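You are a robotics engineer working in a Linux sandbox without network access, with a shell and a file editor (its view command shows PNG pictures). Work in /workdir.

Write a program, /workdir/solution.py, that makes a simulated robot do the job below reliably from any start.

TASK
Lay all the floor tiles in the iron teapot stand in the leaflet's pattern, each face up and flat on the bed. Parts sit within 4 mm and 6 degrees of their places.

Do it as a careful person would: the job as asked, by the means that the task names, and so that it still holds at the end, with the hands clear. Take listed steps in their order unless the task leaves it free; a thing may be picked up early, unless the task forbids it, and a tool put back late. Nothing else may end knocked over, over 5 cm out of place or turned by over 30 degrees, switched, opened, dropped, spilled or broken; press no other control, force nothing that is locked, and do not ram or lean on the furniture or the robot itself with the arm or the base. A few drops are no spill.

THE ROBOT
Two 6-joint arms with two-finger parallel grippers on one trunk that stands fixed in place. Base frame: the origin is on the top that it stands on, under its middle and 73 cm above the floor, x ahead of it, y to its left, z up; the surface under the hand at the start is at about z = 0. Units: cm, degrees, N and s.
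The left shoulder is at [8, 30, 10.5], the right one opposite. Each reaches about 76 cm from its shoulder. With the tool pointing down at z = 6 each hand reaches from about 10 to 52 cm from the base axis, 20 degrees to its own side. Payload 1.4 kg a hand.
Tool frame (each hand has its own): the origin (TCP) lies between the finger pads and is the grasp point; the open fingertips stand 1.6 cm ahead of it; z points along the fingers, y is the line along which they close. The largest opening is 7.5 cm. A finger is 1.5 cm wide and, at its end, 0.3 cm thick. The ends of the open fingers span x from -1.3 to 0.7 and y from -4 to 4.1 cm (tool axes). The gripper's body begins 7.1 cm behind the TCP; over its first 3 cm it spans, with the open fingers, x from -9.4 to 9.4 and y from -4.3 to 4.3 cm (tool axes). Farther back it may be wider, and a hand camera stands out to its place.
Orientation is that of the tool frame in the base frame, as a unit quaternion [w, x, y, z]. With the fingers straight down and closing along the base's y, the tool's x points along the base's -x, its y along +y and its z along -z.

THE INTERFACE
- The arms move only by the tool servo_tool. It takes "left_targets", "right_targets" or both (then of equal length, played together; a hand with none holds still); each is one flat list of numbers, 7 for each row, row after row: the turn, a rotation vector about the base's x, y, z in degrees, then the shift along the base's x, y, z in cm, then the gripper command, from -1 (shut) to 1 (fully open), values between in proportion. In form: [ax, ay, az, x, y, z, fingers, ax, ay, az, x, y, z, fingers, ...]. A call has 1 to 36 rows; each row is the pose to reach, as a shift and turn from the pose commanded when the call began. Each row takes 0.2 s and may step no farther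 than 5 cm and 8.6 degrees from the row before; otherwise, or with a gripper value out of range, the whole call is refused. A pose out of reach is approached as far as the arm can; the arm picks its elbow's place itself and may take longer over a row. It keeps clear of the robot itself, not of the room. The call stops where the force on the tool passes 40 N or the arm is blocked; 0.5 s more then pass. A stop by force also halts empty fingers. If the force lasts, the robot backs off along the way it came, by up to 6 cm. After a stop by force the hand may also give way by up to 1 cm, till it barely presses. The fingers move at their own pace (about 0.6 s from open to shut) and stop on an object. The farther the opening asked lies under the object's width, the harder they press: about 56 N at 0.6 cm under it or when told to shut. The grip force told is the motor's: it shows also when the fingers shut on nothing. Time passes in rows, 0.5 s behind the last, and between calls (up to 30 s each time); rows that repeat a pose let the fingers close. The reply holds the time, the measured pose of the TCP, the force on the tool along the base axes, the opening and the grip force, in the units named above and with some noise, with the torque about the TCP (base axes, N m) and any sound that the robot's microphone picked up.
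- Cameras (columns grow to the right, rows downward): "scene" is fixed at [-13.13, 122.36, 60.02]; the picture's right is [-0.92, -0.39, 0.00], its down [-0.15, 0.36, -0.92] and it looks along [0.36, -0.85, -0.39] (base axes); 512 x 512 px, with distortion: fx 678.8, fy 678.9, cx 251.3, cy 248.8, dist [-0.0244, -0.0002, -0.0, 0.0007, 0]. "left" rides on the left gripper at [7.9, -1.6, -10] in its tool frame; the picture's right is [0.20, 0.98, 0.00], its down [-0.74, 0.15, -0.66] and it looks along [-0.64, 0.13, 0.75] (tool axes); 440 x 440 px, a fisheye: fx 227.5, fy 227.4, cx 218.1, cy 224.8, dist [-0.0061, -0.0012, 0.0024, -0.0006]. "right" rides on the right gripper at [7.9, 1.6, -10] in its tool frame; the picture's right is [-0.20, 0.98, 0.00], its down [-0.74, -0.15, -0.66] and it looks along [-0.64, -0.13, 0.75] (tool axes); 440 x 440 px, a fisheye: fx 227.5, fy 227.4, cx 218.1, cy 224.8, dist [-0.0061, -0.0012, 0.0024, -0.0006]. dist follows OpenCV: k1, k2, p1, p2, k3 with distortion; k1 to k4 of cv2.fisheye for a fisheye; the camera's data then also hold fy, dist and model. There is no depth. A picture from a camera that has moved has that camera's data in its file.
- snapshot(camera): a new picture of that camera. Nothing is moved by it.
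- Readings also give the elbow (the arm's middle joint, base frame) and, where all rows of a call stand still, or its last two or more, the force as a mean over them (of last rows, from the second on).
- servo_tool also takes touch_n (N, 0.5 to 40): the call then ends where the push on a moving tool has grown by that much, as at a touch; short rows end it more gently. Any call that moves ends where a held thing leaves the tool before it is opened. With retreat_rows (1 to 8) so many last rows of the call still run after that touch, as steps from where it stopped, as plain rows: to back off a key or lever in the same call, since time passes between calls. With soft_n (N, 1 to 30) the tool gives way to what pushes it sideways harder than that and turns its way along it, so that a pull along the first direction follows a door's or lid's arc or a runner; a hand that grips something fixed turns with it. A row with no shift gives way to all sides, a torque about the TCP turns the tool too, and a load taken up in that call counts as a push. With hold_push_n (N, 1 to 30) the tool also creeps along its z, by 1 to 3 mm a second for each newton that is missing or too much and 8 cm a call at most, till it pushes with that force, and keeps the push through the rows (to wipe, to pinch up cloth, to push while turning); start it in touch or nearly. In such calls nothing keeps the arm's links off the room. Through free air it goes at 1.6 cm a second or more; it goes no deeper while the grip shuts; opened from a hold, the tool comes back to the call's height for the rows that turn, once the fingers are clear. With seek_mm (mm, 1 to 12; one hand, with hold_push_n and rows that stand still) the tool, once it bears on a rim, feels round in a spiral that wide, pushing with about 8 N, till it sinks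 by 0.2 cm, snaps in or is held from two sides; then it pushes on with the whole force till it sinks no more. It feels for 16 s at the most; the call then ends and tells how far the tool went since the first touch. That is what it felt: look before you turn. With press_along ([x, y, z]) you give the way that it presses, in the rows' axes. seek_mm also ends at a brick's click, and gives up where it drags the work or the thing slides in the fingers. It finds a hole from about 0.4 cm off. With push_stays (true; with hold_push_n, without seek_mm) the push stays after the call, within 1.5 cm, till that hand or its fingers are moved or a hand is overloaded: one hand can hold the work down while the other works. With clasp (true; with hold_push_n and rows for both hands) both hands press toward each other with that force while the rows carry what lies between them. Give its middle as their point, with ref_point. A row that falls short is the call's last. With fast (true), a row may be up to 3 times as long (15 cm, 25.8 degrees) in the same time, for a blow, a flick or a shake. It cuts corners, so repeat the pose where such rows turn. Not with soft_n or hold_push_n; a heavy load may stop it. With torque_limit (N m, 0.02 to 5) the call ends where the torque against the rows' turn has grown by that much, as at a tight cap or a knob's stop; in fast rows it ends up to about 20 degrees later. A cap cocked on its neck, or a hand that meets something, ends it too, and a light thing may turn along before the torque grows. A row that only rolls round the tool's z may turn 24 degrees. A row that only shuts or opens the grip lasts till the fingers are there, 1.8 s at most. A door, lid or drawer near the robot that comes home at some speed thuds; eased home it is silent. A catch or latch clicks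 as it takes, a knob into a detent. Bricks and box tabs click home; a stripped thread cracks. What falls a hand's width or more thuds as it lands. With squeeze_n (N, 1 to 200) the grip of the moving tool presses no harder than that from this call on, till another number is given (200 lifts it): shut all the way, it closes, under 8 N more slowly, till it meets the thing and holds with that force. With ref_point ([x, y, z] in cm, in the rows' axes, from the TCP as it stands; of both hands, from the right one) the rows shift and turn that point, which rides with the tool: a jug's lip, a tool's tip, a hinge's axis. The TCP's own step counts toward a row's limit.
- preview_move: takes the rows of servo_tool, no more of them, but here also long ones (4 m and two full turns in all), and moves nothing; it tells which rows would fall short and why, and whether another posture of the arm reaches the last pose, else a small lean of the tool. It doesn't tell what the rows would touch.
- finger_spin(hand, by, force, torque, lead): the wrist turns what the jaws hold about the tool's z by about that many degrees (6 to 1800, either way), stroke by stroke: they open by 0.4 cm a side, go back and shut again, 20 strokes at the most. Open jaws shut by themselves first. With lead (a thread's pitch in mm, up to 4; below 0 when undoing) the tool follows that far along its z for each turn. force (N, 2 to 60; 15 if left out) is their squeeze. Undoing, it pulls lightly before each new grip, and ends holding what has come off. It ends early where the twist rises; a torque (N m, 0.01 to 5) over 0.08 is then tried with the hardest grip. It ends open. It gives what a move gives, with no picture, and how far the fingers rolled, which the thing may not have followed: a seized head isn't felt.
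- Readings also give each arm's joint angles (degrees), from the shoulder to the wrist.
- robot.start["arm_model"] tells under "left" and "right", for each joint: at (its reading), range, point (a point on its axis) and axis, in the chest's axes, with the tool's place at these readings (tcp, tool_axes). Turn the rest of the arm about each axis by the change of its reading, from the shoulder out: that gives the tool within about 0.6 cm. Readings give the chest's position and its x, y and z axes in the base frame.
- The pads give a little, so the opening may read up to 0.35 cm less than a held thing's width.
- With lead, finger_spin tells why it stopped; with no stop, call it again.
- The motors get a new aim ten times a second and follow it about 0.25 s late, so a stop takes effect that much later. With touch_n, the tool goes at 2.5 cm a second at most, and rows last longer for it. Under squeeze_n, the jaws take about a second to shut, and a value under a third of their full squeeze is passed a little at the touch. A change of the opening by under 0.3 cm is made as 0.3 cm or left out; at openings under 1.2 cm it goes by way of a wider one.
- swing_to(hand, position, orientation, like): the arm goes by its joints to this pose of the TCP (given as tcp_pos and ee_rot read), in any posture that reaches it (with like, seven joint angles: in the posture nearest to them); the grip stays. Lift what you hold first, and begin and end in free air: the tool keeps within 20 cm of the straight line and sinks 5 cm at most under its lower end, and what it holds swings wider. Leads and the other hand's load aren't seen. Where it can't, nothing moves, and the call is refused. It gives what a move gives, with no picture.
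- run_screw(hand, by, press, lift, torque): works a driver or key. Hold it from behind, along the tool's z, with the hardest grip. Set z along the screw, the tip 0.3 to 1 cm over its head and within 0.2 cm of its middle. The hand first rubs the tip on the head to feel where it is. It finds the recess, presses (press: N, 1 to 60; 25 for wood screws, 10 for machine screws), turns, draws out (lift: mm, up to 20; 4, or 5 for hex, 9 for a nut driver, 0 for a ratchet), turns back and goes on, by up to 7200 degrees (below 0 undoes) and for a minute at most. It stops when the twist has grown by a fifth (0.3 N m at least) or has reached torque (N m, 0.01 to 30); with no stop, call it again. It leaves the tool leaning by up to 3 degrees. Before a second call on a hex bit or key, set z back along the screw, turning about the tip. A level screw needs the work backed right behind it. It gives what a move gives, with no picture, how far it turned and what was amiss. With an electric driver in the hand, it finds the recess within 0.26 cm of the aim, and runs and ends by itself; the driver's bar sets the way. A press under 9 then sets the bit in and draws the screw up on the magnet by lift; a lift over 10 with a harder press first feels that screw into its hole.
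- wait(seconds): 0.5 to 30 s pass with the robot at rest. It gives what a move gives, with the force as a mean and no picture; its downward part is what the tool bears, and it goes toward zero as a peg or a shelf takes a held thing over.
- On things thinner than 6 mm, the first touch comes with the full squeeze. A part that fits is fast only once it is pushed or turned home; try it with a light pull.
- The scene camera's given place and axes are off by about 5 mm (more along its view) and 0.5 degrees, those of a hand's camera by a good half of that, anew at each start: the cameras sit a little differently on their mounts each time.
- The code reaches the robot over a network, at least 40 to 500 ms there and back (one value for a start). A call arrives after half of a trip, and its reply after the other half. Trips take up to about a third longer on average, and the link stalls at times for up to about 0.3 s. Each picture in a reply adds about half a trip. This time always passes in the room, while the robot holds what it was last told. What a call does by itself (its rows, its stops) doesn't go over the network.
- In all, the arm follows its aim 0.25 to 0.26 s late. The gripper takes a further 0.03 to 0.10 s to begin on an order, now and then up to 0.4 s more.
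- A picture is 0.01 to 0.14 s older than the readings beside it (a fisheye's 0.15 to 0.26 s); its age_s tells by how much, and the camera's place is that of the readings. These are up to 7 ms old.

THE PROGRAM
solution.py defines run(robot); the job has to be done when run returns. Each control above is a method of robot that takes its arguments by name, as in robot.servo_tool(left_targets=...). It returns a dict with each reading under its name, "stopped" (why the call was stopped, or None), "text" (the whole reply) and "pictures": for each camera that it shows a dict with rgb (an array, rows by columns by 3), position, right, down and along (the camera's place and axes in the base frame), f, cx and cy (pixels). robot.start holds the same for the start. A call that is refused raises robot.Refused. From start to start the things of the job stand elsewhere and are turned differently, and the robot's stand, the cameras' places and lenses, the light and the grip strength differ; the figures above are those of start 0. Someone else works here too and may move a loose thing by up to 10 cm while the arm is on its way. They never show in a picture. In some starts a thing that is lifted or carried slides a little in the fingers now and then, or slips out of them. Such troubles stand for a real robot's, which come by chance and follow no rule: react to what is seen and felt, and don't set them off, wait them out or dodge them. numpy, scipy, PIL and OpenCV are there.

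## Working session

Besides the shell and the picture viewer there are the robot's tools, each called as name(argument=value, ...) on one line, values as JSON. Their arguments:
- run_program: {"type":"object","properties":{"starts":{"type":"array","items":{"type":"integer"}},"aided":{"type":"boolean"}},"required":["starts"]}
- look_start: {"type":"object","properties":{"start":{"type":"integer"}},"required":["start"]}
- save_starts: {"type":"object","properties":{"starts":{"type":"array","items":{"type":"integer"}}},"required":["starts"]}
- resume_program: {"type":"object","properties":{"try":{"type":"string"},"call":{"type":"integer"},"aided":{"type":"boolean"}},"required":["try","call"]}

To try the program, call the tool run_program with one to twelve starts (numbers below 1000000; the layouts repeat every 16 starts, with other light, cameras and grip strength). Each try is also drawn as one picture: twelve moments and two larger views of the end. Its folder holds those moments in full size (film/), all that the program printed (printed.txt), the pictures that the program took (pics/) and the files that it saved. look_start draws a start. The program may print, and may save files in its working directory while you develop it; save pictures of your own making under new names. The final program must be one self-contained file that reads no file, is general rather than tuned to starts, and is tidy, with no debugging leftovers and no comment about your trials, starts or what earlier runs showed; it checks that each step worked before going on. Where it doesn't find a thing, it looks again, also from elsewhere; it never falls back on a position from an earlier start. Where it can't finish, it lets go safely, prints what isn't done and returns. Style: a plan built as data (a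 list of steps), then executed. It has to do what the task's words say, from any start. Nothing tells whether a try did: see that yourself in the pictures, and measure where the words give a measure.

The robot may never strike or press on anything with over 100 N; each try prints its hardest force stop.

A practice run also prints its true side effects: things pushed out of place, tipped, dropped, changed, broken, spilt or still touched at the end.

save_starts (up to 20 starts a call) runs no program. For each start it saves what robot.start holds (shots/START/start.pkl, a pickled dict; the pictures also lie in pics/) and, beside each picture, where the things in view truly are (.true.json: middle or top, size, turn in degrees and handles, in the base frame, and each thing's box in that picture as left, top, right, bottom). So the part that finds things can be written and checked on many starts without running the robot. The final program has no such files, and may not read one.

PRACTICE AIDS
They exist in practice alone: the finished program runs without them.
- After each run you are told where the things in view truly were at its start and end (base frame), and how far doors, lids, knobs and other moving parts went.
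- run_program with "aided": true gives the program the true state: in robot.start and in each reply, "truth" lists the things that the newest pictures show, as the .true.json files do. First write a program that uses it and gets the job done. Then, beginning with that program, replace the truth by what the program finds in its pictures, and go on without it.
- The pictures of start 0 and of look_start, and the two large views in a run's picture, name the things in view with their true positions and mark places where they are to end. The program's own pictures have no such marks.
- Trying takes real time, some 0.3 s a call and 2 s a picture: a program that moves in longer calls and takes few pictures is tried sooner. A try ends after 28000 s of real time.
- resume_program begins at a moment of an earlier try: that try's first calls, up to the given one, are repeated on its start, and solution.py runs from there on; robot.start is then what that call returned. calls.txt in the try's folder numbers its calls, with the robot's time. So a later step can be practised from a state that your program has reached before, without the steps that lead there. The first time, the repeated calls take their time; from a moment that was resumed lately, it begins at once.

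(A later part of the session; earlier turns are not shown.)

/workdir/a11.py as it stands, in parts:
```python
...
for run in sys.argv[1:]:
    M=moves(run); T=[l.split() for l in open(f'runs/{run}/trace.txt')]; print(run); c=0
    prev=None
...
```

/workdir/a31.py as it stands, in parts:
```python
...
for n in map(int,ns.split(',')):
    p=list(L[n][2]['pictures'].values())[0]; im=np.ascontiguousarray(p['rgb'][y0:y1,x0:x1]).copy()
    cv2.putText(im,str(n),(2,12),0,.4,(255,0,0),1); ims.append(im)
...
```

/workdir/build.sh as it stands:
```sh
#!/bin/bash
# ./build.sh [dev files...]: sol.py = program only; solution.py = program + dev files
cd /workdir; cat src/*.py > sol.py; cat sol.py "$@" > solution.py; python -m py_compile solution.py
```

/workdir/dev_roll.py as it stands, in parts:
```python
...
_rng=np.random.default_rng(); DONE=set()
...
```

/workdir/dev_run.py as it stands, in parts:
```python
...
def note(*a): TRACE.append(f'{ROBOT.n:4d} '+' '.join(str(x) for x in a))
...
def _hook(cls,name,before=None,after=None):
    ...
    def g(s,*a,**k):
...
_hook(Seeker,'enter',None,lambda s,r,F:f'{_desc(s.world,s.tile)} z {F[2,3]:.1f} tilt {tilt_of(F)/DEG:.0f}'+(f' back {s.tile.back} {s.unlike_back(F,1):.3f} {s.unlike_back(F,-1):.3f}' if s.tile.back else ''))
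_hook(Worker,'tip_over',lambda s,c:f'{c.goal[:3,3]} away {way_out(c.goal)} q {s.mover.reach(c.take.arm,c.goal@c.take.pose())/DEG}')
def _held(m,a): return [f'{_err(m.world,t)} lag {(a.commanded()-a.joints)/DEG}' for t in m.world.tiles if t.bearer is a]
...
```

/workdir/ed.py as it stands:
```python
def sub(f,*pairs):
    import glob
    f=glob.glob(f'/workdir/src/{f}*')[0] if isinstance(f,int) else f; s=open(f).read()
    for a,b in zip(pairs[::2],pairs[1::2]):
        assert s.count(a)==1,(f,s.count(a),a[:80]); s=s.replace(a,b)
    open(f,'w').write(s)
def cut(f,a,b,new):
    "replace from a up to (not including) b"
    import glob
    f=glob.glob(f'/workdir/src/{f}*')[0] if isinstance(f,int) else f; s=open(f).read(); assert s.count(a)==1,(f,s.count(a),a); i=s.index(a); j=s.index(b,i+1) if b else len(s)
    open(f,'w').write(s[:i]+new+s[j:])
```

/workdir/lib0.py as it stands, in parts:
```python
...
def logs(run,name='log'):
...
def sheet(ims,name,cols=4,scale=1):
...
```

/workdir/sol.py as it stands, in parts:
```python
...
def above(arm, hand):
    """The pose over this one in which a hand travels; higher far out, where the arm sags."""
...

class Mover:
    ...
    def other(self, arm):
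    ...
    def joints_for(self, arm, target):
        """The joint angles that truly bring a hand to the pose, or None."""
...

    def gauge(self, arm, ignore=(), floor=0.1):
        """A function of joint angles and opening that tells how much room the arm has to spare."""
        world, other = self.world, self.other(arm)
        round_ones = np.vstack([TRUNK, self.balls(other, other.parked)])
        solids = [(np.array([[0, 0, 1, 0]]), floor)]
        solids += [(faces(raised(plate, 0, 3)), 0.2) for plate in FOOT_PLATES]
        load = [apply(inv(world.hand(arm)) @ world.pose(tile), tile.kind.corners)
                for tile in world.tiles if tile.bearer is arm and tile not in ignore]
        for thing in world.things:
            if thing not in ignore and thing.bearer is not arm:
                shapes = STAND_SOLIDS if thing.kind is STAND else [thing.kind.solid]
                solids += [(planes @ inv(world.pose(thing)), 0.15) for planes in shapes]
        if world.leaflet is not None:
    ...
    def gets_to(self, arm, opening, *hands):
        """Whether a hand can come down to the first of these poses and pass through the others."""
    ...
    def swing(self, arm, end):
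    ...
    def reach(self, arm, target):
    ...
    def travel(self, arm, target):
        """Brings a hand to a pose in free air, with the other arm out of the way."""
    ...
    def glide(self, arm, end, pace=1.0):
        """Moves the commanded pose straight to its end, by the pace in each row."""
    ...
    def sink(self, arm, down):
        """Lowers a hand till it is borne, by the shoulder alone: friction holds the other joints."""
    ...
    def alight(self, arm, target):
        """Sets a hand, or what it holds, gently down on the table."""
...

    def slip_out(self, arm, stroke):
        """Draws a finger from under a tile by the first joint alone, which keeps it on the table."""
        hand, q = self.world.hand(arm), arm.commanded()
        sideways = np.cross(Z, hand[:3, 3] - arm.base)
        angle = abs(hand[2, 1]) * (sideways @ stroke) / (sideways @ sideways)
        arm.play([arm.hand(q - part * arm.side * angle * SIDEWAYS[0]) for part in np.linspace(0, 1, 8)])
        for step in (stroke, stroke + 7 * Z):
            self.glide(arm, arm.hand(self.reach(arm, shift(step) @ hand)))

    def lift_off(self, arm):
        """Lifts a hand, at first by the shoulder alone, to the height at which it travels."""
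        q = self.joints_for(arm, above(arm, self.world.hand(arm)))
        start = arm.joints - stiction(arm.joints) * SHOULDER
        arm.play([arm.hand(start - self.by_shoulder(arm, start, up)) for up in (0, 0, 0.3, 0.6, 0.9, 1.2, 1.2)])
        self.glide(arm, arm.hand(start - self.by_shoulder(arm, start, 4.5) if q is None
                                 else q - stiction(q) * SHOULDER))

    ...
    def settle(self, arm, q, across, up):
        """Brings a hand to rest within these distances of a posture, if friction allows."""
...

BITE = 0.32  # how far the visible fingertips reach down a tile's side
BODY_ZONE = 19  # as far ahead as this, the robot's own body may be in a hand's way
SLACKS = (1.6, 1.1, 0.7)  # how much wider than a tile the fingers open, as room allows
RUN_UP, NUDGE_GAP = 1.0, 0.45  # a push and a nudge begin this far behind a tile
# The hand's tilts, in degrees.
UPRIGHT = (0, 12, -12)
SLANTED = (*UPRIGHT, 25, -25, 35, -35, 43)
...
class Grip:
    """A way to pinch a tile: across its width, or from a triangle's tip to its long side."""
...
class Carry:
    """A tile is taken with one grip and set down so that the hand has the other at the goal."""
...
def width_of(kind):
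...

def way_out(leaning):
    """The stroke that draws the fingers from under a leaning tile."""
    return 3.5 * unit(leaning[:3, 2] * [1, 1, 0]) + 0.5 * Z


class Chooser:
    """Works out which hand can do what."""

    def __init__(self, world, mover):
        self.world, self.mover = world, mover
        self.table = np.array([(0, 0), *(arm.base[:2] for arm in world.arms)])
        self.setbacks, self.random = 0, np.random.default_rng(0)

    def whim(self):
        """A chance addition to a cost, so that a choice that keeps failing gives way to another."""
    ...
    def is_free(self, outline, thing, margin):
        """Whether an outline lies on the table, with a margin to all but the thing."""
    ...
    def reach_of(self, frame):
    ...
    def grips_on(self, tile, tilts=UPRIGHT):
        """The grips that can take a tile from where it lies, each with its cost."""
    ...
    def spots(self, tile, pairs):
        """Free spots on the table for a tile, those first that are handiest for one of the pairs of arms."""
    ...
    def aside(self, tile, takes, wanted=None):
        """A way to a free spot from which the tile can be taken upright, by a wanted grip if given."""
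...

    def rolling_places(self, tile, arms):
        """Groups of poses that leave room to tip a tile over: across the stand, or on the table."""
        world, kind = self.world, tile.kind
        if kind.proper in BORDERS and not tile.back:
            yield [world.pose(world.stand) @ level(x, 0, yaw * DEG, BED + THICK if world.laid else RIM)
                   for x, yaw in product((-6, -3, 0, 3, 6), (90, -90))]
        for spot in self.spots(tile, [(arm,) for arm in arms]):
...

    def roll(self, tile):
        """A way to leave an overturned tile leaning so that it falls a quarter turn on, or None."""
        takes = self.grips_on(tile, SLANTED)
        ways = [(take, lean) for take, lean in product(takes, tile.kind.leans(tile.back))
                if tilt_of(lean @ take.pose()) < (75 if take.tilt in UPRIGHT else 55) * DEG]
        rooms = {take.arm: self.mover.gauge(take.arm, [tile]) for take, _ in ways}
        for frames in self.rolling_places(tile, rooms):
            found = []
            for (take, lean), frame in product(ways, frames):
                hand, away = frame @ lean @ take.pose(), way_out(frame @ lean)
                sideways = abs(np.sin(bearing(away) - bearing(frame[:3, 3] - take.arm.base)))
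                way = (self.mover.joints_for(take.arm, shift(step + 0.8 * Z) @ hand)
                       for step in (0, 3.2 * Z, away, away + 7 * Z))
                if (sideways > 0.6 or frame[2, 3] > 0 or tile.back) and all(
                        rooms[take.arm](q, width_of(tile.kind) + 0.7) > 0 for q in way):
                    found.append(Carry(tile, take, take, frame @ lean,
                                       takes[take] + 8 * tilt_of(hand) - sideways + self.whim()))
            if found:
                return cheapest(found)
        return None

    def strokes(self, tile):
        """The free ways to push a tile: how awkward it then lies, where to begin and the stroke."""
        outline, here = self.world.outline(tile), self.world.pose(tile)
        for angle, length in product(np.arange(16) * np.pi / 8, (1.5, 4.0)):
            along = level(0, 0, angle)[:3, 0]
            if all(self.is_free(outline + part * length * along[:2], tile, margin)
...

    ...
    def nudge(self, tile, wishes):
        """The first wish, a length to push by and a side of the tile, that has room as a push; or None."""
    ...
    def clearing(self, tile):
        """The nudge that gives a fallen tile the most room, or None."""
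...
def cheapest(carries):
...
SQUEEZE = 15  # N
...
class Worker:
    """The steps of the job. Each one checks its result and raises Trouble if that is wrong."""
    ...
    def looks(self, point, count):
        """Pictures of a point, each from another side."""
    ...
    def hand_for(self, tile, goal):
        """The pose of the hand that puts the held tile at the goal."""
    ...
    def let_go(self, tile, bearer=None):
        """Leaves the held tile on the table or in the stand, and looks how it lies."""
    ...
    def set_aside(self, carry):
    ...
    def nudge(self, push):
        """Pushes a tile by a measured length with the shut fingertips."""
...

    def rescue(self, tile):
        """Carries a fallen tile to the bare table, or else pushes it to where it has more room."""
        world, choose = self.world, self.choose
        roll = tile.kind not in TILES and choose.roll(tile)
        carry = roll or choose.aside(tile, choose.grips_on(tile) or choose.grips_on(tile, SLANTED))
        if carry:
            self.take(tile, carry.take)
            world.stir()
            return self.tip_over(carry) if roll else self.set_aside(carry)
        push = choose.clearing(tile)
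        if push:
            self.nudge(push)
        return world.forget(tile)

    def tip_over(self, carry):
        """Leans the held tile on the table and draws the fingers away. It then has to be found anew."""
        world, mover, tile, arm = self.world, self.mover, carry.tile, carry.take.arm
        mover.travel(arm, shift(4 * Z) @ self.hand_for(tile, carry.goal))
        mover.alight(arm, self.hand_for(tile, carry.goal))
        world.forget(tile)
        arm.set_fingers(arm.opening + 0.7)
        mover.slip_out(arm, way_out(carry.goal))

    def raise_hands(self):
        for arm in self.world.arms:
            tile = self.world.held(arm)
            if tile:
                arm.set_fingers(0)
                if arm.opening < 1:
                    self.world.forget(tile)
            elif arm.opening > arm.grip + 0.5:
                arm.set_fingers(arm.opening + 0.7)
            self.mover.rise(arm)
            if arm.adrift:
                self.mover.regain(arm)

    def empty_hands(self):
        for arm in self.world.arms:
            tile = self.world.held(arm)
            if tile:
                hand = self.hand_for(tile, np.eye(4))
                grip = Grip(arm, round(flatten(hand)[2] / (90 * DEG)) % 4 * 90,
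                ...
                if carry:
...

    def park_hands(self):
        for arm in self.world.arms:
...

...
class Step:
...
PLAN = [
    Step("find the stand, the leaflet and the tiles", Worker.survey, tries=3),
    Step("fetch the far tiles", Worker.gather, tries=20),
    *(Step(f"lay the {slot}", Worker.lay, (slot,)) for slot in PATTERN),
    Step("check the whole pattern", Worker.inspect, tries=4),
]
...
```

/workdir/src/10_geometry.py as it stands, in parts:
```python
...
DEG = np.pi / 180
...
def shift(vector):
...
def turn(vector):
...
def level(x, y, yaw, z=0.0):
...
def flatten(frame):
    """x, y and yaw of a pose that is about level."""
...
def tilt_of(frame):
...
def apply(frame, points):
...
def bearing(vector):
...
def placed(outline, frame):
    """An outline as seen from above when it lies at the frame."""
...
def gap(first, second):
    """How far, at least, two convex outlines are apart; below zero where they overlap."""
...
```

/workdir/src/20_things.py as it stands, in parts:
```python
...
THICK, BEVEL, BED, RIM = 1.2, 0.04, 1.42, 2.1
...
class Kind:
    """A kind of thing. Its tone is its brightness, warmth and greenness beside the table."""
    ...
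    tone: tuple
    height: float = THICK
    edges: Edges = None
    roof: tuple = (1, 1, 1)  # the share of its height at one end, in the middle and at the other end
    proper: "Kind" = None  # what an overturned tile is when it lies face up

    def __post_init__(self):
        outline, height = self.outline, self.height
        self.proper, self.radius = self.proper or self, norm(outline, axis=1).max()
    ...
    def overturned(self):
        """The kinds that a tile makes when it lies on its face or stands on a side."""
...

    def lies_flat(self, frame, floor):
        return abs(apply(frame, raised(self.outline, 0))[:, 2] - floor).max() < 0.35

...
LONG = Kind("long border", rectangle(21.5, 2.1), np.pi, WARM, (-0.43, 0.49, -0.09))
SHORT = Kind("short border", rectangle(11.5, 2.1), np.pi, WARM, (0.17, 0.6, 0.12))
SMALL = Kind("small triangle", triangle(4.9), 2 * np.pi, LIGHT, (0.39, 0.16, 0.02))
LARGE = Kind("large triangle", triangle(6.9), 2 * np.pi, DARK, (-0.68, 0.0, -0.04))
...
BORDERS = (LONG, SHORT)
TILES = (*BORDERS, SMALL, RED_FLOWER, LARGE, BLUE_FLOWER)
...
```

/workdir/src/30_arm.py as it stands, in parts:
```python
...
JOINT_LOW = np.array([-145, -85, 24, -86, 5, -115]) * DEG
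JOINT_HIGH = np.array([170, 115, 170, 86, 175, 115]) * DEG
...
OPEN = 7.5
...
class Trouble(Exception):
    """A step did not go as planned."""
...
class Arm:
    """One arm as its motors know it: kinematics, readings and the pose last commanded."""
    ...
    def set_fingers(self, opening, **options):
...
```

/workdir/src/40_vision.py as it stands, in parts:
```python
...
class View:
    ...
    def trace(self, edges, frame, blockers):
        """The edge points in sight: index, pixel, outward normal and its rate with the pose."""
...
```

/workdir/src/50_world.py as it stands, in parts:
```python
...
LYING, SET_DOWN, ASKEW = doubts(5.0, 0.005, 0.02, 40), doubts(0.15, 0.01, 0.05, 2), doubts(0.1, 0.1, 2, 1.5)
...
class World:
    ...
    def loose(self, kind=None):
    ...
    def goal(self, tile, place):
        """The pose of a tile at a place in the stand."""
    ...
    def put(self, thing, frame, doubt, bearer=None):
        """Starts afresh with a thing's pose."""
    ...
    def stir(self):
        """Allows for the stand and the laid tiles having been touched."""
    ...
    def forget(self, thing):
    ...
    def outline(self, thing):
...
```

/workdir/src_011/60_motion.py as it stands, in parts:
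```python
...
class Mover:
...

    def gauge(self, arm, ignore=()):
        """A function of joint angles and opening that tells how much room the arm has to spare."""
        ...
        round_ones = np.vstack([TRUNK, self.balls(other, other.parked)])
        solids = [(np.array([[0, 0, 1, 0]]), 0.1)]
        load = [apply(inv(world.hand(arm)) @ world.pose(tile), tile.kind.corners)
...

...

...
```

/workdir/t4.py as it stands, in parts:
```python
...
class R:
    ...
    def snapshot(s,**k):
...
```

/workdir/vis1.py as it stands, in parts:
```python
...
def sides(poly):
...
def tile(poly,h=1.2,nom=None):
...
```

```bash
cd /workdir && python - <<'E'
from ed import *
sub(70,'''BITE = 0.32  # how far the visible fingertips reach down a tile's side
''','''BITE, NIP = 0.32, 0.1  # how far the visible fingertips reach down a tile's side: to carry it, to stand it up
''','''    height: float

    def pose(self):
        """The hand in the tile's frame."""
        depth = BITE if self.tilt in UPRIGHT else 1.3 * BITE
''','''    height: float
    bite: float = field(default=BITE, compare=False)

    def pose(self):
        """The hand in the tile's frame."""
        depth = self.bite if self.tilt in UPRIGHT else 1.3 * BITE
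''')
cut(70,'    def rolling_places','    def strokes','''    def roll(self, tile):
        """A way to leave an overturned tile leaning so that it falls a quarter turn on, or None."""
        kind, takes = tile.kind, self.grips_on(tile, SLANTED)
        ways = [(take if tile.back else replace(take, bite=NIP), lean)
                for take, lean in product(takes, kind.leans(tile.back))
                if tilt_of(lean @ take.pose()) < (75 if take.tilt in UPRIGHT else 55) * DEG]
        rooms = {take.arm: self.mover.gauge(take.arm, [tile]) for take, _ in ways}
        for spot in self.spots(tile, [(arm,) for arm in rooms]):
            found = []
            for (take, lean), yaw in product(ways, range(0, 360, 30)):
                frame = level(*spot, yaw * DEG)
                hand, away = frame @ lean @ take.pose(), way_out(frame @ lean)
                sideways = abs(np.sin(bearing(away) - bearing(spot - take.arm.base[:2])))
                ground = (placed(kind.outline + [0, far], frame) for far in (0, tile.back * kind.height))
                way = (self.mover.joints_for(take.arm, shift(step + 0.8 * Z) @ hand)
                       for step in (0, 3.2 * Z, away, away + 7 * Z))
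                if ((sideways > 0.6 or tile.back)
                        and all(self.is_free(part, tile, 1.2 if tile.back else 2.2) for part in ground)
                        and all(rooms[take.arm](q, width_of(kind) + 0.7) > 0 for q in way)):
                    found.append(Carry(tile, take, take, frame @ lean,
                                       takes[take] + 8 * tilt_of(hand) - sideways + self.whim()))
            if found:
                return cheapest(found)
        return None

''')
sub(60,'def gauge(self, arm, ignore=(), floor=0.1):','def gauge(self, arm, ignore=()):','[[0, 0, 1, 0]]), floor)]','[[0, 0, 1, 0]]), 0.1)]')
E
cat > dev_film.py <<'E'
_sf=Arm.set_fingers; FILM=[0]; LEAN=[70]
def sf(a,o,**k):
    if FILM[0]: note('film'); a.robot.snapshot(camera=a.name)
    _sf(a,o,**k)
    if FILM[0]: note('film'); a.robot.snapshot(camera=a.name)
Arm.set_fingers=sf
def leans(self,back):
    if LEAN[0]>90:
        for s in (1,-1):
            p=np.r_[self.outline[0]*[-s,1],THICK]; yield shift(p-THICK*Z)@turn(s*LEAN[0]*DEG*Y)@shift(-p)
        return
    for a,b,n in sides(self.outline):
        if norm(b-a)>.9*np.ptp(self.outline[:,0]): p=np.r_[a,0]; yield shift(p)@turn(LEAN[0]*DEG*np.cross(Z,n))@shift(-p)
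Kind.leans=leans
USED=[]; _free=Chooser.is_free
Chooser.is_free=lambda s,o,t,m:_free(s,o,t,m) and all(gap(o,u)>m+2 for u in USED)
@once
def one(s,kind,nip,lean):
    global NIP
    NIP=nip; LEAN[0]=lean
    w=s.world; c=cheapest([c for c in map(s.choose.roll,[t for t in w.loose(kind) if w.pose(t)[0,3]>14 and s.choose.reach_of(w.pose(t))<44][:2]) if c])
    if not c: return note('no roll')
    s.take(c.tile,c.take); FILM[0]=1
    try: s.tip_over(c)
    finally: FILM[0]=0
    note('film'); ROBOT.snapshot(camera=c.take.arm.name); USED.append(placed(kind.outline,level(*flatten(c.goal))))
    list(s.looks(c.goal[:3,3],1))
Worker.recover=lambda s:(s.raise_hands(),s.empty_hands())
PLAN[1:]=[Step('o',one,k,2) for k in [(SMALL,.1,69),(LARGE,.1,70),(SHORT,.1,70),(LONG,.1,70),(LARGE,.3,96),(SMALL,.3,94),(SHORT,0,70),(LARGE,0,70),(SMALL,0,66),(LONG,0,70)]]
E
./build.sh dev_log.py dev_run.py dev_roll.py dev_film.py
```

```text
(no output)
```

run_program(starts=[111,96,101])

```text
start 111: the program ran to its end; ended at 516 s after 282 calls; force stops 0; side effects: none; picture: runs/025_start111/film.png
truly, at the start (base frame, cm): iron teapot stand middle [32.5, 5.0, 1.1], turned -90.0 degrees; long border tile middle [44.8, 10.3, 0.6], turned -82.0 degrees; long border tile middle [11.0, 0.7, 0.6], turned -112.0 degrees; short border tile middle [37.0, 32.3, 0.6], turned 105.0 degrees; short border tile middle [28.0, -15.2, 0.6], turned -11.0 degrees; small triangle tile middle [25.2, 26.2, 0.6], turned -126.0 degrees; small triangle tile middle [20.8, -4.4, 0.6], turned -132.0 degrees; small triangle tile middle [21.5, 11.7, 0.6], turned -20.0 degrees; large triangle tile middle [55.0, 25.4, 0.6], turned -147.0 degrees; large triangle tile middle [40.7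, -25.5, 0.6], turned -37.0 degrees; large triangle tile middle [13.7, -18.3, 0.6], turned 34.0 degrees; flower tile middle [43.8, 47.7, 0.6], turned -8.0 degrees; flower tile middle [25.3, -22.9, 0.6], turned -138.0 degrees; flower tile middle [55.1, 35.6, 0.6], turned 125.0 degrees; tile leaflet middle [63.8, -3.5, 13.3], turned -89.0 degrees
truly, at the end (base frame, cm): iron teapot stand middle [31.9, 1.4, 1.1], turned -90.0 degrees; long border tile middle [44.8, 10.3, 0.6], turned -82.0 degrees; long border tile middle [10.8, 0.7, 0.6], turned -113.0 degrees; short border tile middle [38.7, 32.6, 0.6], turned 31.0 degrees; short border tile middle [35.0, -17.3, 0.6], turned 2.0 degrees; small triangle tile middle [20.3, -5.0, 1.2], turned -89.0 degrees; small triangle tile middle [21.5, 11.7, 0.6], turned -20.0 degrees; large triangle tile middle [55.0, 25.4, 0.6], turned -147.0 degrees; large triangle tile middle [40.3, -27.2, 0.6], turned -33.0 degrees; large triangle tile middle [13.7, -18.3, 0.6], turned 34.0 degrees; flower tile middle [43.8, 47.7, 0.6], turned -8.0 degrees; flower tile middle [25.3, -22.9, 0.6], turned -138.0 degrees; flower tile middle [55.1, 35.6, 0.6], turned 125.0 degrees
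real 743 cpu 215

start 96: the program ran to its end; ended at 470 s after 191 calls; force stops 0; side effects: none; picture: runs/025_start96/film.png
truly, at the start (base frame, cm): iron teapot stand middle [32.5, 5.0, 1.1], turned -90.0 degrees; long border tile middle [47.0, 3.3, 0.6], turned -95.0 degrees; long border tile middle [22.8, 4.3, 0.6], turned 91.0 degrees; short border tile middle [42.1, 31.9, 0.6], turned 90.0 degrees; short border tile middle [15.3, -22.4, 0.6], turned -167.0 degrees; small triangle tile middle [34.4, 34.1, 0.6], turned -115.0 degrees; small triangle tile middle [37.7, 45.8, 0.6], turned -105.0 degrees; small triangle tile middle [46.8, -23.1, 0.6], turned -51.0 degrees; small triangle tile middle [30.0, -33.7, 0.6], turned 24.0 degrees; large triangle tile middle [48.4, 37.7, 0.6], turned 133.0 degrees; large triangle tile middle [20.6, 42.1, 0.6], turned 152.0 degrees; large triangle tile middle [45.4, -14.9, 0.6], turned 143.0 degrees; large triangle tile middle [33.2, -23.1, 0.6], turned 99.0 degrees; flower tile middle [13.1, 8.7, 0.6], turned -108.0 degrees; flower tile middle [14.0, -6.2, 0.6], turned -127.0 degrees; flower tile middle [46.4, 49.3, 0.6], turned -11.0 degrees
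truly, at the end (base frame, cm): iron teapot stand middle [32.5, 5.0, 1.1], turned -90.0 degrees; long border tile middle [47.0, 3.3, 0.6], turned -95.0 degrees; long border tile middle [22.8, 4.3, 0.6], turned 91.0 degrees; short border tile middle [42.1, 31.9, 0.6], turned 90.0 degrees; short border tile middle [15.3, -22.4, 0.6], turned -167.0 degrees; small triangle tile middle [33.7, 33.9, 0.6], turned -123.0 degrees; small triangle tile middle [37.0, 45.9, 0.6], turned -122.0 degrees; small triangle tile middle [46.8, -23.1, 0.6], turned -51.0 degrees; small triangle tile middle [29.2, -35.6, 0.6], turned 22.0 degrees; large triangle tile middle [48.4, 37.7, 0.6], turned 133.0 degrees; large triangle tile middle [27.1, 44.7, 0.6], turned -3.0 degrees; large triangle tile middle [45.4, -14.9, 0.6], turned 143.0 degrees; large triangle tile middle [32.5, -20.7, 0.6], turned -28.0 degrees; flower tile middle [13.1, 8.7, 0.6], turned -108.0 degrees; flower tile middle [14.0, -6.2, 0.6], turned -127.0 degrees; flower tile middle [46.4, 49.3, 0.6], turned -11.0 degrees
real 733 cpu 275

start 101: the program ran to its end; ended at 486 s after 234 calls; force stops 0; side effects: none; picture: runs/025_start101/film.png
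truly, at the start (base frame, cm): iron teapot stand middle [28.9, -34.5, 1.1], turned -88.0 degrees; long border tile middle [42.6, -39.0, 0.6], turned -70.0 degrees; long border tile middle [18.2, -25.3, 0.6], turned -92.0 degrees; short border tile middle [10.9, -4.2, 0.6], turned 69.0 degrees; short border tile middle [45.5, -72.2, 0.6], turned 91.0 degrees; small triangle tile middle [9.2, -15.5, 0.6], turned -132.0 degrees; small triangle tile middle [23.1, -57.6, 0.6], turned 104.0 degrees; small triangle tile middle [55.5, -65.3, 0.6], turned 104.0 degrees; large triangle tile middle [35.9, -10.9, 0.6], turned 129.0 degrees; large triangle tile middle [43.8, 0.1, 0.6], turned 7.0 degrees; large triangle tile middle [44.7, -54.3, 0.6], turned 14.0 degrees; large triangle tile middle [22.1, -69.8, 0.6], turned -107.0 degrees; flower tile middle [50.1, -6.8, 0.6], turned 92.0 degrees; flower tile middle [10.2, -45.8, 0.6], turned -79.0 degrees; flower tile middle [30.5, 3.4, 0.6], turned -60.0 degrees; tile leaflet middle [63.3, -33.2, 13.3], turned -89.0 degrees
truly, at the end (base frame, cm): iron teapot stand middle [28.9, -34.5, 1.1], turned -88.0 degrees; long border tile middle [31.5, -65.4, 0.6], turned -91.0 degrees; long border tile middle [18.2, -25.3, 0.6], turned -92.0 degrees; short border tile middle [10.9, -4.2, 0.6], turned 69.0 degrees; short border tile middle [45.5, -72.2, 0.6], turned 91.0 degrees; small triangle tile middle [9.2, -15.5, 0.6], turned -132.0 degrees; small triangle tile middle [20.6, -1.7, 1.2], turned 30.0 degrees; small triangle tile middle [39.7, -20.6, 0.6], turned -121.0 degrees; small triangle tile middle [55.5, -65.3, 0.6], turned 104.0 degrees; large triangle tile middle [33.1, -11.5, 0.6], turned -120.0 degrees; large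 triangle tile middle [43.8, 0.1, 0.6], turned 7.0 degrees; large triangle tile middle [44.7, -54.3, 0.6], turned 14.0 degrees; large triangle tile middle [23.3, -67.9, 0.6], turned -81.0 degrees; flower tile middle [50.1, -6.8, 0.6], turned 92.0 degrees; flower tile middle [10.2, -45.8, 0.6], turned -79.0 degrees; flower tile middle [30.5, 3.4, 0.6], turned -60.0 degrees
161 o: the right arm stopped: stopped in row 13 (right hand): the held thing left the tool; the commanded pose is 
real 702 cpu 216
```

```bash
cd /workdir && for s in 111 96 101; do echo == $s; grep -v "film\|confirm\|learn" runs/025_start$s/trace.txt | grep -v " take [a-z]" | cut -c1-130 | sed 's/away.*//; s/lag.*//' | tr -s ' ' | awk '/TEST/{printf "\n"} {printf "%s |", $0}'; done; cat > a32.py <<'E'
import sys,lib0,numpy as np,cv2
ims=[]
for run in sys.argv[1:]:
    L=lib0.logs(run); T=[l.split() for l in open(f'runs/{run}/trace.txt')]
    ns=[int(l[0])+1 for l in T if len(l)>1 and l[1]=='film']
    for n in ns:
        p=list(L[n][2]['pictures'].values())[0]; im=np.ascontiguousarray(p['rgb'][110:290,130:310]).copy()
        cv2.putText(im,run[9:]+':'+str(n),(2,12),0,.4,(255,0,0),1); ims.append(im)
lib0.sheet(ims,'v/a.png',9,1)
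E
python a32.py 025_start111 025_start96 025_start101
```

```text
== 111

 57 TEST one small triangle 0.1 69 | 68 take [-0.13 -0. -0.11 0.09 -0.25 0.28] open 2.28 | 68 tip_over [29.61 25.68 1.14]  | 76 sink ['[ 10.43 1.45 -0.42 70.3 168.09]  |
 88 TEST one large triangle 0.1 70 | 106 take [-0.02 -0.01 0.05 0.02 0.05 -0.31] open 3.37 | 106 tip_over [ 39.43 -25.98 1.62]  | 115 sink ['[ -26.96 -4.86 0.12 71.61 -119.67]  |
 127 TEST one short border 0.1 70 | 138 take [-0. 0.03 0.1 -0.04 0.19 0.07] open 2.05 | 138 tip_over [ 35. -18.19 0.99]  | 144 sink ['[-10.93 -2.33 0.25 71.74 1.42]  |
 156 TEST one long border 0.1 70 | 156 no roll |
 156 TEST one large triangle 0.3 96 | 168 no roll |
 168 TEST one small triangle 0.3 94 | 168 no roll |
 168 TEST one short border 0 70 | 181 take [ 0.12 0.01 0.08 -0.14 0.21 -0.22] open 2.05 | 181 tip_over [39.65 33.1 0.99]  | 190 sink ['[16.42 -5.96 -0.62 71.14 31.39]  |
 202 TEST one large triangle 0 70 | 226 take [-0.08 -0. 0.06 0.02 0.08 0.1 ] open 3.37 | 226 tip_over [26.52 45.57 1.62]  | 236 sink ['[ 36.6 5.49 0.09 72.46 -26.63]  |
 248 TEST one small triangle 0 66 | 260 take [-0.01 0.03 -0.03 0.04 -0.05 -0.08] open 2.31 | 260 tip_over [21.77 -5. 1.12]  | 267 sink ['[ 3.63 7.84 -0.5 67.06 135.35]  |
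 280 TEST one long border 0 70 | 280 no roll |== 96

 57 TEST one small triangle 0.1 69 | 69 take [-0.08 -0.02 -0.05 -0.03 -0.08 0.92] open 2.28 | 69 tip_over [34.32 47.23 1.14]  | 77 sink ['[ 31.6 -0.81 -0.55 70.93 -74.93]  |
 89 TEST one large triangle 0.1 70 | 103 take [ 0.06 -0.01 -0. -0.08 0.01 -0.2 ] open 3.37 | 103 tip_over [ 31.93 -21.65 1.62]  | 109 sink ['[-23.11 -1.23 0.33 70.21 59.66]  |
 121 TEST one short border 0.1 70 | 124 no roll |
 124 TEST one long border 0.1 70 | 124 no roll |
 124 TEST one large triangle 0.3 96 | 124 no roll |
 124 TEST one small triangle 0.3 94 | 124 no roll |
 124 TEST one short border 0 70 | 127 no roll |
 127 TEST one large triangle 0 70 | 140 take [ 0.07 0.04 0. 0.07 0.23 -0.08] open 3.33 | 140 tip_over [25. 43.2 1.62]  | 147 sink ['[34.63 3.87 0.51 70.95 88.99]  |
 159 TEST one small triangle 0 66 | 171 take [ 0.07 -0.03 -0.06 -0.17 -0.02 0.43] open 2.31 | 171 tip_over [31.87 34.7 1.12]  | 177 sink ['[ 19.35 1.91 -0.1 67.45 -77.04]  |
 189 TEST one long border 0 70 | 189 no roll |== 101

 51 TEST one small triangle 0.1 69 | 63 take [ 0.09 0. 0.02 0.1 0.08 -0.64] open 2.3 | 63 tip_over [20.39 -0.44 1.14]  | 69 sink ['[ 23.83 4.71 -0.48 69.33 -19.32]  |
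 81 TEST one large triangle 0.1 70 | 92 take [-0.08 0.02 0. -0.45 -0.24 0.11] open 3.33 | 92 tip_over [ 34.02 -11.7 1.62]  | 98 sink ['[ 18.31 -4.05 0.07 70.13 147.61]  |
 110 TEST one short border 0.1 70 | 110 no roll |
 110 TEST one long border 0.1 70 | 127 take [ 0.07 0.02 -0.01 0.04 0.01 -0.17] open 2.05 | 127 tip_over [ 16.81 -54.76 0.99]  | 133 sink ['[-20. 8.71 -0.49 71. -3.84]  |
 145 TEST one large triangle 0.3 96 | 145 no roll |
 145 TEST one small triangle 0.3 94 | 145 no roll |
 145 TEST one short border 0 70 | 145 no roll |
 145 TEST one large triangle 0 70 | 159 take [-0.01 0.01 -0.09 0.02 -0.08 0.13] open 3.36 | 159 tip_over [ 23.86 -67.26 1.62]  | 161 !! o: the right arm stopped: stopped in row 13 (right hand): the held thing left the tool; the commanded pose is now the meas |
 162 TEST one small triangle 0 66 | 174 take [-0.06 0.02 -0.04 0.01 -0.04 0.29] open 2.3 | 174 tip_over [ 39.37 -19.4 1.12]  | 180 sink ['[ 3.78 -8.05 -0.17 66.43 -78.57]  |
 192 TEST one long border 0 70 | 214 take [-0.03 0.02 0.05 0.11 0.21 0.12] open 2.05 | 214 tip_over [ 31.81 -64.76 0.99]  | 220 sink ['[-31.02 3.94 0.26 71.29 -2.32]  |
```

View /workdir/v/a.png

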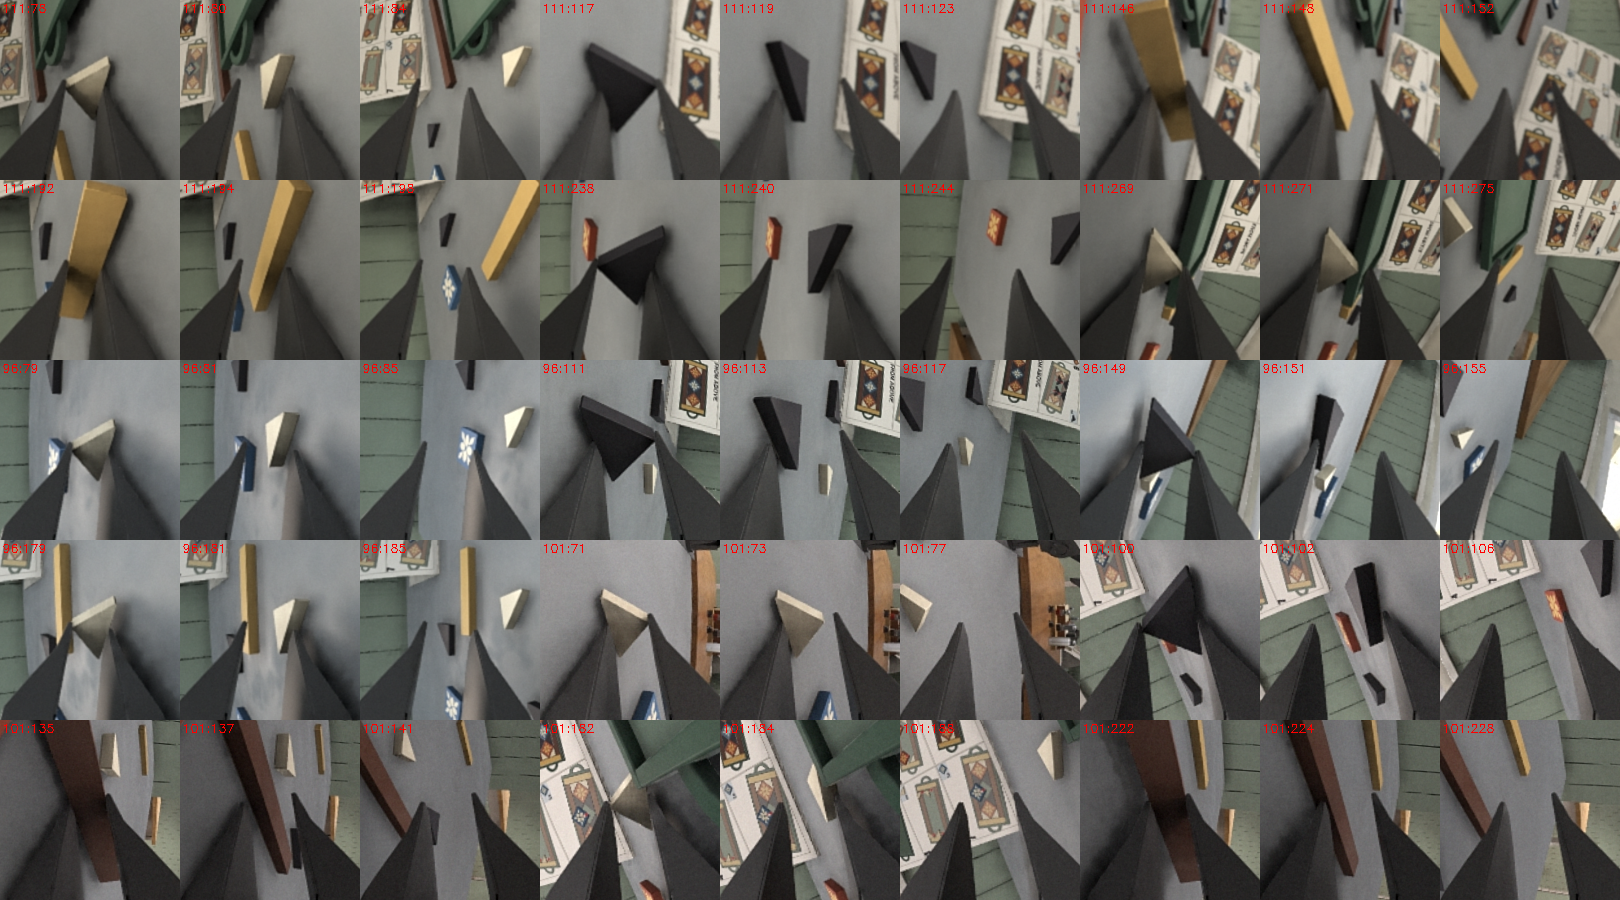

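```bash
cd /workdir && grep -n "back\b" src/50_world.py src/40_vision.py; grep -n "def put" -A22 src/50_world.py; grep -n "def fallen" -B1 -A8 src/50_world.py; grep -n "def forget" -A12 src/50_world.py; grep -n "^class Thing" -B12 -A18 src/50_world.py
```

```text
src/50_world.py:34:    back: int = 0  # which way along its y the back of a tile on its edge faces
119:    def put(self, thing, frame, doubt, bearer=None):
120-        """Starts afresh with a thing's pose."""
121-        self.state[thing.part] = self.spread[thing.part] = self.spread[:, thing.part] = 0
122-        thing.bearer, thing.anchor = bearer, np.eye(4)
123-        thing.anchor = inv(self.pose(thing)) @ frame
124-        self.loosen(thing, doubt)
125-
126-    def unlay(self, tile):
127-        """Counts a tile in the stand as loose again."""
128-        self.put(tile, self.pose(tile), SET_DOWN)
129-
130-    def loosen(self, thing, doubt):
131-        self.spread[thing.part, thing.part] += doubt ** 2
132-
133-    def stir(self):
134-        """Allows for the stand and the laid tiles having been touched."""
135-        self.loosen(self.stand, doubts(0.02, 0, 0, 0.07))
136-        for tile in self.laid:
137-            self.loosen(tile, doubts(0.06, 0, 0, 3 / tile.kind.radius))
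138-
139-    def forget(self, thing):
140-        self.things = [other for other in self.things if other is not thing]
141-        if self.counted and thing.kind.proper in self.missing():
66-    @property
67:    def fallen(self):
68-        """The loose tiles that don't lie face up on the table, the highest first."""
69-        tiles = sorted(self.loose(), key=lambda tile: -self.pose(tile)[2, 3])
70-        return [tile for tile in tiles
71-                if tile.kind not in TILES or not tile.kind.lies_flat(self.pose(tile), 0)]
72-
73-    def held(self, arm):
74-        return next((tile for tile in self.tiles if tile.bearer is arm), None)
75-
139:    def forget(self, thing):
140-        self.things = [other for other in self.things if other is not thing]
141-        if self.counted and thing.kind.proper in self.missing():
142-            self.lost_at.setdefault(thing.kind.proper, np.r_[self.pose(thing)[:2, 3], THICK])
143-
144-    def new_thing(self, kind):
145-        taken = {thing.part[0] for thing in self.things}
146-        first = next(n for n in range(72, len(self.state) + 6, 6) if n not in taken)
147-        if first == len(self.state):
148-            self.state, self.spread = np.pad(self.state, (0, 6)), np.pad(self.spread, (0, 6))
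149-        return Thing(kind, first + np.arange(6))
150-
151-    def rates(self, predict, parts, frame):
12-                  np.zeros(6)] * DEG
13-ARM_DOUBT = np.r_[doubts(0.35, 0.6, 0.4, 0.4), doubts(0.15, 0.4, 0.7, 0.1),
14-                  np.array([1, 1, 1.2, 2.5, 2.5, 4]) * DEG, np.full(6, 0.5 * DEG), np.full(6, 0.04 * DEG), WOBBLE]
15-MODEL_DOUBT = doubts(0.01, 0.02, 0.15, 0.05)
16-LYING, SET_DOWN, ASKEW = doubts(5.0, 0.005, 0.02, 40), doubts(0.15, 0.01, 0.05, 2), doubts(0.1, 0.1, 2, 1.5)
17-# How far a thing may have moved since it was last seen, and how much better it has to fit for that.
18-MOVES = [(0.0, 0.0), (0.15, 0.06), (0.4, 0.12), (0.9, 0.2)]
19-IN_FINGERS = np.array([1, 0.1, 1, 0.15, 0.4, 0.1])
20-CLOSE_UP = 28  # a picture from as near as this overrules what was known
21-
22-
23-@dataclass(eq=False)
24:class Thing:
25-    """A tile or the stand. Its pose is kept relative to what bears it: table, stand or arm."""
26-    kind: Kind
27-    part: np.ndarray
28-    bearer: object = None
29-    anchor: np.ndarray = None
30-    trust: int = 0
31-    seen_in: View = None
32-    support: float = 0.0
33-    nearest: float = np.inf
34-    back: int = 0  # which way along its y the back of a tile on its edge faces
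35-    failures: Counter = field(default_factory=Counter)  # of each grip and arm, where it lies now
36-
37-
38-class World:
39-    """What is known of the things and of the arms' errors, kept in one Kalman filter."""
40-
41-    def __init__(self, robot, arms):
42-        self.robot, self.arms = robot, arms
```

```bash
cd /workdir && python - <<'E'
from ed import *
sub(70,'''BITE, NIP = 0.32, 0.1  # how far the visible fingertips reach down a tile's side: to carry it, to stand it up
''','''BITE = 0.32  # how far the visible fingertips reach down a tile's side
''','''    bite: float = field(default=BITE, compare=False)
''','','depth = self.bite if','depth = BITE if',
'''RUN_UP, NUDGE_GAP''','''STEP_BACK = shift(6 * Z)  # where the hands wait before and after passing a tile
RUN_UP, NUDGE_GAP''')
cut(70,'def way_out','class Chooser','''def second_hold(kind):
    """The pose, in its frame, in which a hand takes over a tile that the other holds from its back."""
    if len(kind.outline) == 3:
        leg = level(*kind.outline[::2].mean(0), 225 * DEG, THICK / 2)
        return leg @ turn(90 * DEG * X) @ shift(-0.9 * Z)
    beside = level(-2.2, 0, 0) if kind.proper in BORDERS else level(0, 0, 90 * DEG)
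    return beside @ turn(np.pi * Y) @ shift(-0.8 * Z)


def ways_out(hand):
    """The poses that draw the fingers from under a leaning tile."""
    away = 4 * hand[:3, 2] * [1, 1, 0.25]
    return shift(away) @ hand, shift(away + 6 * Z) @ hand


''')
cut(70,'    def roll(self','    def strokes','''    def meeting(self, tile, holds):
        """The pose in the air between the arms in which both hands hold a tile most easily."""
        rooms = {arm: self.mover.gauge(arm, [tile]) for arm in holds}

        def ease(frame, arm):
            near, back = (self.mover.joints_for(arm, frame @ holds[arm] @ step) for step in (np.eye(4), STEP_BACK))
            if near is None or back is None or min(rooms[arm](q, OPEN) for q in (near, back)) < 1:
                return -np.inf
            facing = arm.side * (frame @ holds[arm])[1, 2]
            return min(*(near - JOINT_LOW), *(JOINT_HIGH - near), 0.6) + facing
        turns = Rotation.random(2000, random_state=self.random).as_matrix()
        frames = [pose(rotation, (ahead, 0, 18)) for rotation, ahead in product(turns, (24, 32))]
        return max(frames, key=lambda frame: min(ease(frame, arm) for arm in holds))

    def leaning(self, tile, hold):
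        """A pose of the hand from which the overturned tile in it falls on its back, or None."""
        arm, back = tile.bearer, tile.back * Y if tile.back else Z
        hanging = np.eye(4) if tile.back else inv(hold)
        lean = min((turn(angle * DEG * X) @ hanging for angle in (0, 57, -57)), key=lambda lean: lean[2, :3] @ back)
        corners = apply(lean, tile.kind.corners)
        foot = np.r_[corners.mean(0)[:2], corners[:, 2].min()]
        ground = (corners - foot)[ConvexHull(corners[:, :2]).vertices, :2]
        room = self.mover.gauge(arm, [tile])
        for spot in self.spots(tile, [(arm,)]):
            for frame in (level(*spot, yaw * DEG) for yaw in self.random.permutation(12) * 30):
                hand = frame @ shift(-foot) @ lean @ hold
                way = hand, *ways_out(hand)
                if (self.is_free(placed(ground, frame), tile, 2)
                        and all(room(self.mover.joints_for(arm, stop), arm.opening + 1) > 0 for stop in way)
                        and self.mover.gets_to(arm, arm.opening, *way)):
                    return hand
        return None

''')
cut(20,'    def leans','    def lies_flat','')
cut(60,'    def slip_out','    def lift_off','')
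cut(80,'    def rescue','    def raise_hands','''    def rescue(self, tile):
        """Lays a fallen tile face up on the bare table, or else pushes it to where it has more room."""
        world, choose = self.world, self.choose
        carry = choose.aside(tile, choose.grips_on(tile) or choose.grips_on(tile, SLANTED))
        if not carry:
            push = choose.clearing(tile)
            if push:
                self.nudge(push)
            return world.forget(tile)
        self.take(tile, carry.take)
        world.stir()
        if tile.kind in TILES:
            return self.set_aside(carry)
        if not tile.back:
            self.hand_over(tile)
        return self.put_down(tile)

    def hand_over(self, tile):
        """Passes a tile that is held from its back to the other hand."""
        mover, giver, taker = self.mover, tile.bearer, self.mover.other(tile.bearer)
        holds = {giver: self.hand_for(tile, np.eye(4)), taker: second_hold(tile.kind)}
        meeting = self.choose.meeting(tile, holds)
        near, back = ({arm: mover.reach(arm, meeting @ hold @ step) for arm, hold in holds.items()}
                      for step in (np.eye(4), STEP_BACK))
        taker.grip = OPEN
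        for arm in holds:
            mover.swing(arm, back[arm])
        try:
            for arm in holds:
                mover.settle(arm, near[arm], 0.12, 0.12)
            taker.set_fingers(0, squeeze_n=SQUEEZE)
            if taker.opening < 1:
                raise Trouble(f"the {taker.name} hand missed a {tile.kind.name}")
            self.world.put(tile, meeting, ASKEW, taker)
        finally:
            mover.other(tile.bearer).set_fingers(OPEN)
            for arm in (mover.other(tile.bearer), tile.bearer):
                mover.glide(arm, arm.hand(back[arm]))

    def put_down(self, tile):
        """Leaves the held tile on the table. If it was overturned, it then has to be found anew."""
        mover, arm, hold = self.mover, tile.bearer, self.hand_for(tile, np.eye(4))
        hand = None if tile.kind in TILES else self.choose.leaning(tile, hold)
        if hand is not None:
            mover.travel(arm, above(arm, hand))
            mover.alight(arm, hand)
            self.world.forget(tile)
            arm.set_fingers(arm.opening + 1)
            for stop in ways_out(hand):
                mover.glide(arm, arm.hand(mover.reach(arm, stop)))
            return
        degrees, tilt = round(flatten(hold)[2] / (90 * DEG)) % 4 * 90, round(np.arcsin(hold[2, 0]) / DEG)
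        carry = self.choose.aside(tile, {Grip(arm, degrees, tilt, tile.kind.height): 0})
        if carry:
            self.set_aside(carry)
        else:
            mover.sink(arm, 2)
            self.let_go(tile)

''')
cut(80,'    def empty_hands','    def park_hands','''    def empty_hands(self):
        for tile in filter(None, map(self.world.held, self.world.arms)):
            self.put_down(tile)

''')
sub('dev_run.py','''_hook(Worker,'tip_over',lambda s,c:f'{c.goal[:3,3]} away {way_out(c.goal)} q {s.mover.reach(c.take.arm,c.goal@c.take.pose())/DEG}')''',
'''_hook(Chooser,'leaning',None,lambda s,r,t,h:None if r is None else f'{r[:3,3]} q {s.mover.reach(t.bearer,r)/DEG}')
_hook(Chooser,'meeting',None,lambda s,r,t,h:f'{r[:3,3]} '+' '.join(str(s.mover.reach(a,r@h[a])//DEG) for a in h))
_hook(Worker,'hand_over',None,lambda s,r,t:t.bearer.opening)''')
E
cat > dev_film.py <<'E'
_sf=Arm.set_fingers; FILM=[0]
def sf(a,o,**k):
    if FILM[0] and o==0: note('film'); a.robot.snapshot(camera=a.name)
    _sf(a,o,**k)
    if FILM[0] and o==0: note('film'); a.robot.snapshot(camera=a.name)
Arm.set_fingers=sf
_ho=Worker.hand_over
def ho(s,t):
    FILM[0]=1; a=s.mover.other(t.bearer)
    try: _ho(s,t)
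    finally: FILM[0]=0; note('film'); a.robot.snapshot(camera=a.name)
Worker.hand_over=ho
@once
def one(s,kind):
    w=s.world; t=min(w.loose(kind),key=lambda t:abs(s.choose.reach_of(w.pose(t))-29)+max(0,19-w.pose(t)[0,3])); g=s.choose.grips_on(t)
    if not g: return note('no grip')
    s.take(t,min(g,key=g.get)); t.kind=next(kind.overturned()); s.hand_over(t); s.put_down(t); raise Trouble('OVERTURNED')
PLAN[1:]=[Step('o',one,(TILES[i],),4) for i in _rng.permutation(5)]
E
./build.sh dev_log.py dev_run.py dev_roll.py dev_film.py; cat t6.py | head -40; cat t9.py
```

```text
# restore world before look n
from t1 import *
import pickle
KINDS={k.name:k for k in (STAND,*TILES,*(o for t in TILES for o in list(t.overturned())[::-1]))}
_c={}
def data(run):
    if run not in _c: _c.clear(); _c[run]=(logs(run),logs(run,'looks'))
    return _c[run]
def restore(run,n):
    L,K=data(run); d=K[n]; k=Worker(Fake(L[0][2])); w=k.world
    w.state,w.spread,w.leaflet=d['state'].copy(),d['spread'].copy(),d['leaflet']
    for a,s,l in zip(w.arms,d['arms'],d['last']): a.joints,a.aim,a.opening,a.grip=s; w.last_joints[a]=l
    w.things=[Thing(KINDS[t[0]],t[1],None,t[3],t[4],None,t[5]) for t in d['things']]
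    A={a.name:a for a in w.arms}
    for t,s in zip(w.things,d['things']): t.bearer=A[s[2]] if s[2] in A else None if s[2] is None else w.things[s[2]]
    a=A[d['arm']]; v=View(a,w.lenses[a],L[n][2]['pictures'][a.name]['rgb']); k.choose.note_table(); w.counted=True
    return k,w,v
def moves(run):
    "per servo call: n, arm name, commanded joints, measured joints"
    L=data(run)[0]; r=Fake(L[0][2]); arms=[Arm(r,'left',1),Arm(r,'right',-1)]; out={}
    for n,(name,kw,rep,_) in enumerate(L):
        for a in arms:
            k=a.name+'_targets'
            if k in kw and name=='servo_tool' and 'stopped' in rep:
                row=np.array(kw[k][-7:]); t=a.aim@inv(TCP_TO_HAND); a.read(rep)
                a.aim=pose(turn(row[:3]*DEG)[:3,:3]@t[:3,:3],t[:3,3]+row[3:6])@TCP_TO_HAND
                out[n]=(a,a.commanded(),a.joints,rep)
                if rep['stopped'] or 'out of reach' in rep['text']: a.aim=a.hand(a.joints)
    return out
# replay the survey of logged runs through the present code
from t1 import *
class Replay:
    Refused=KeyError
    def __init__(s,run): s.L=logs(run); s.start=s.L[0][2]; s.P=[n for n,l in enumerate(s.L) if l[0]=='snapshot']
    def servo_tool(s,**k): return s.L[s.P[0]-1][2]
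    def preview_move(s,**k): return {'text':''}
    def snapshot(s,**k): return s.L[s.P.pop(0)][2]
Worker.count_tiles=lambda s:None
def surveyed(run):
    k=Worker(Replay(run)); k.survey(); return k
if __name__=='__main__':
  for run in sys.argv[1:]:
    k=surveyed(run); w=k.world
    extra=Counter(t.kind.name for t in w.tiles)-Counter(s.kind.name for s in PATTERN)
    print(run,len(w.things),'missing',[q.name for q in w.missing()],'extra',dict(extra),'leaflet',None if w.leaflet is None else flatten(w.leaflet@shift(9.65*Y))/[1,1,DEG],[(t.kind.name[:5],flatten(w.pose(t))[:2].round(1).tolist(),t.trust) for t in w.tiles if t.trust<3 or t.kind.name in extra])
    print('   trust',sum(t.trust for t in w.tiles),[w.state[w.parts[a][12:18]]/DEG for a in w.arms],round(time.process_time()))
```

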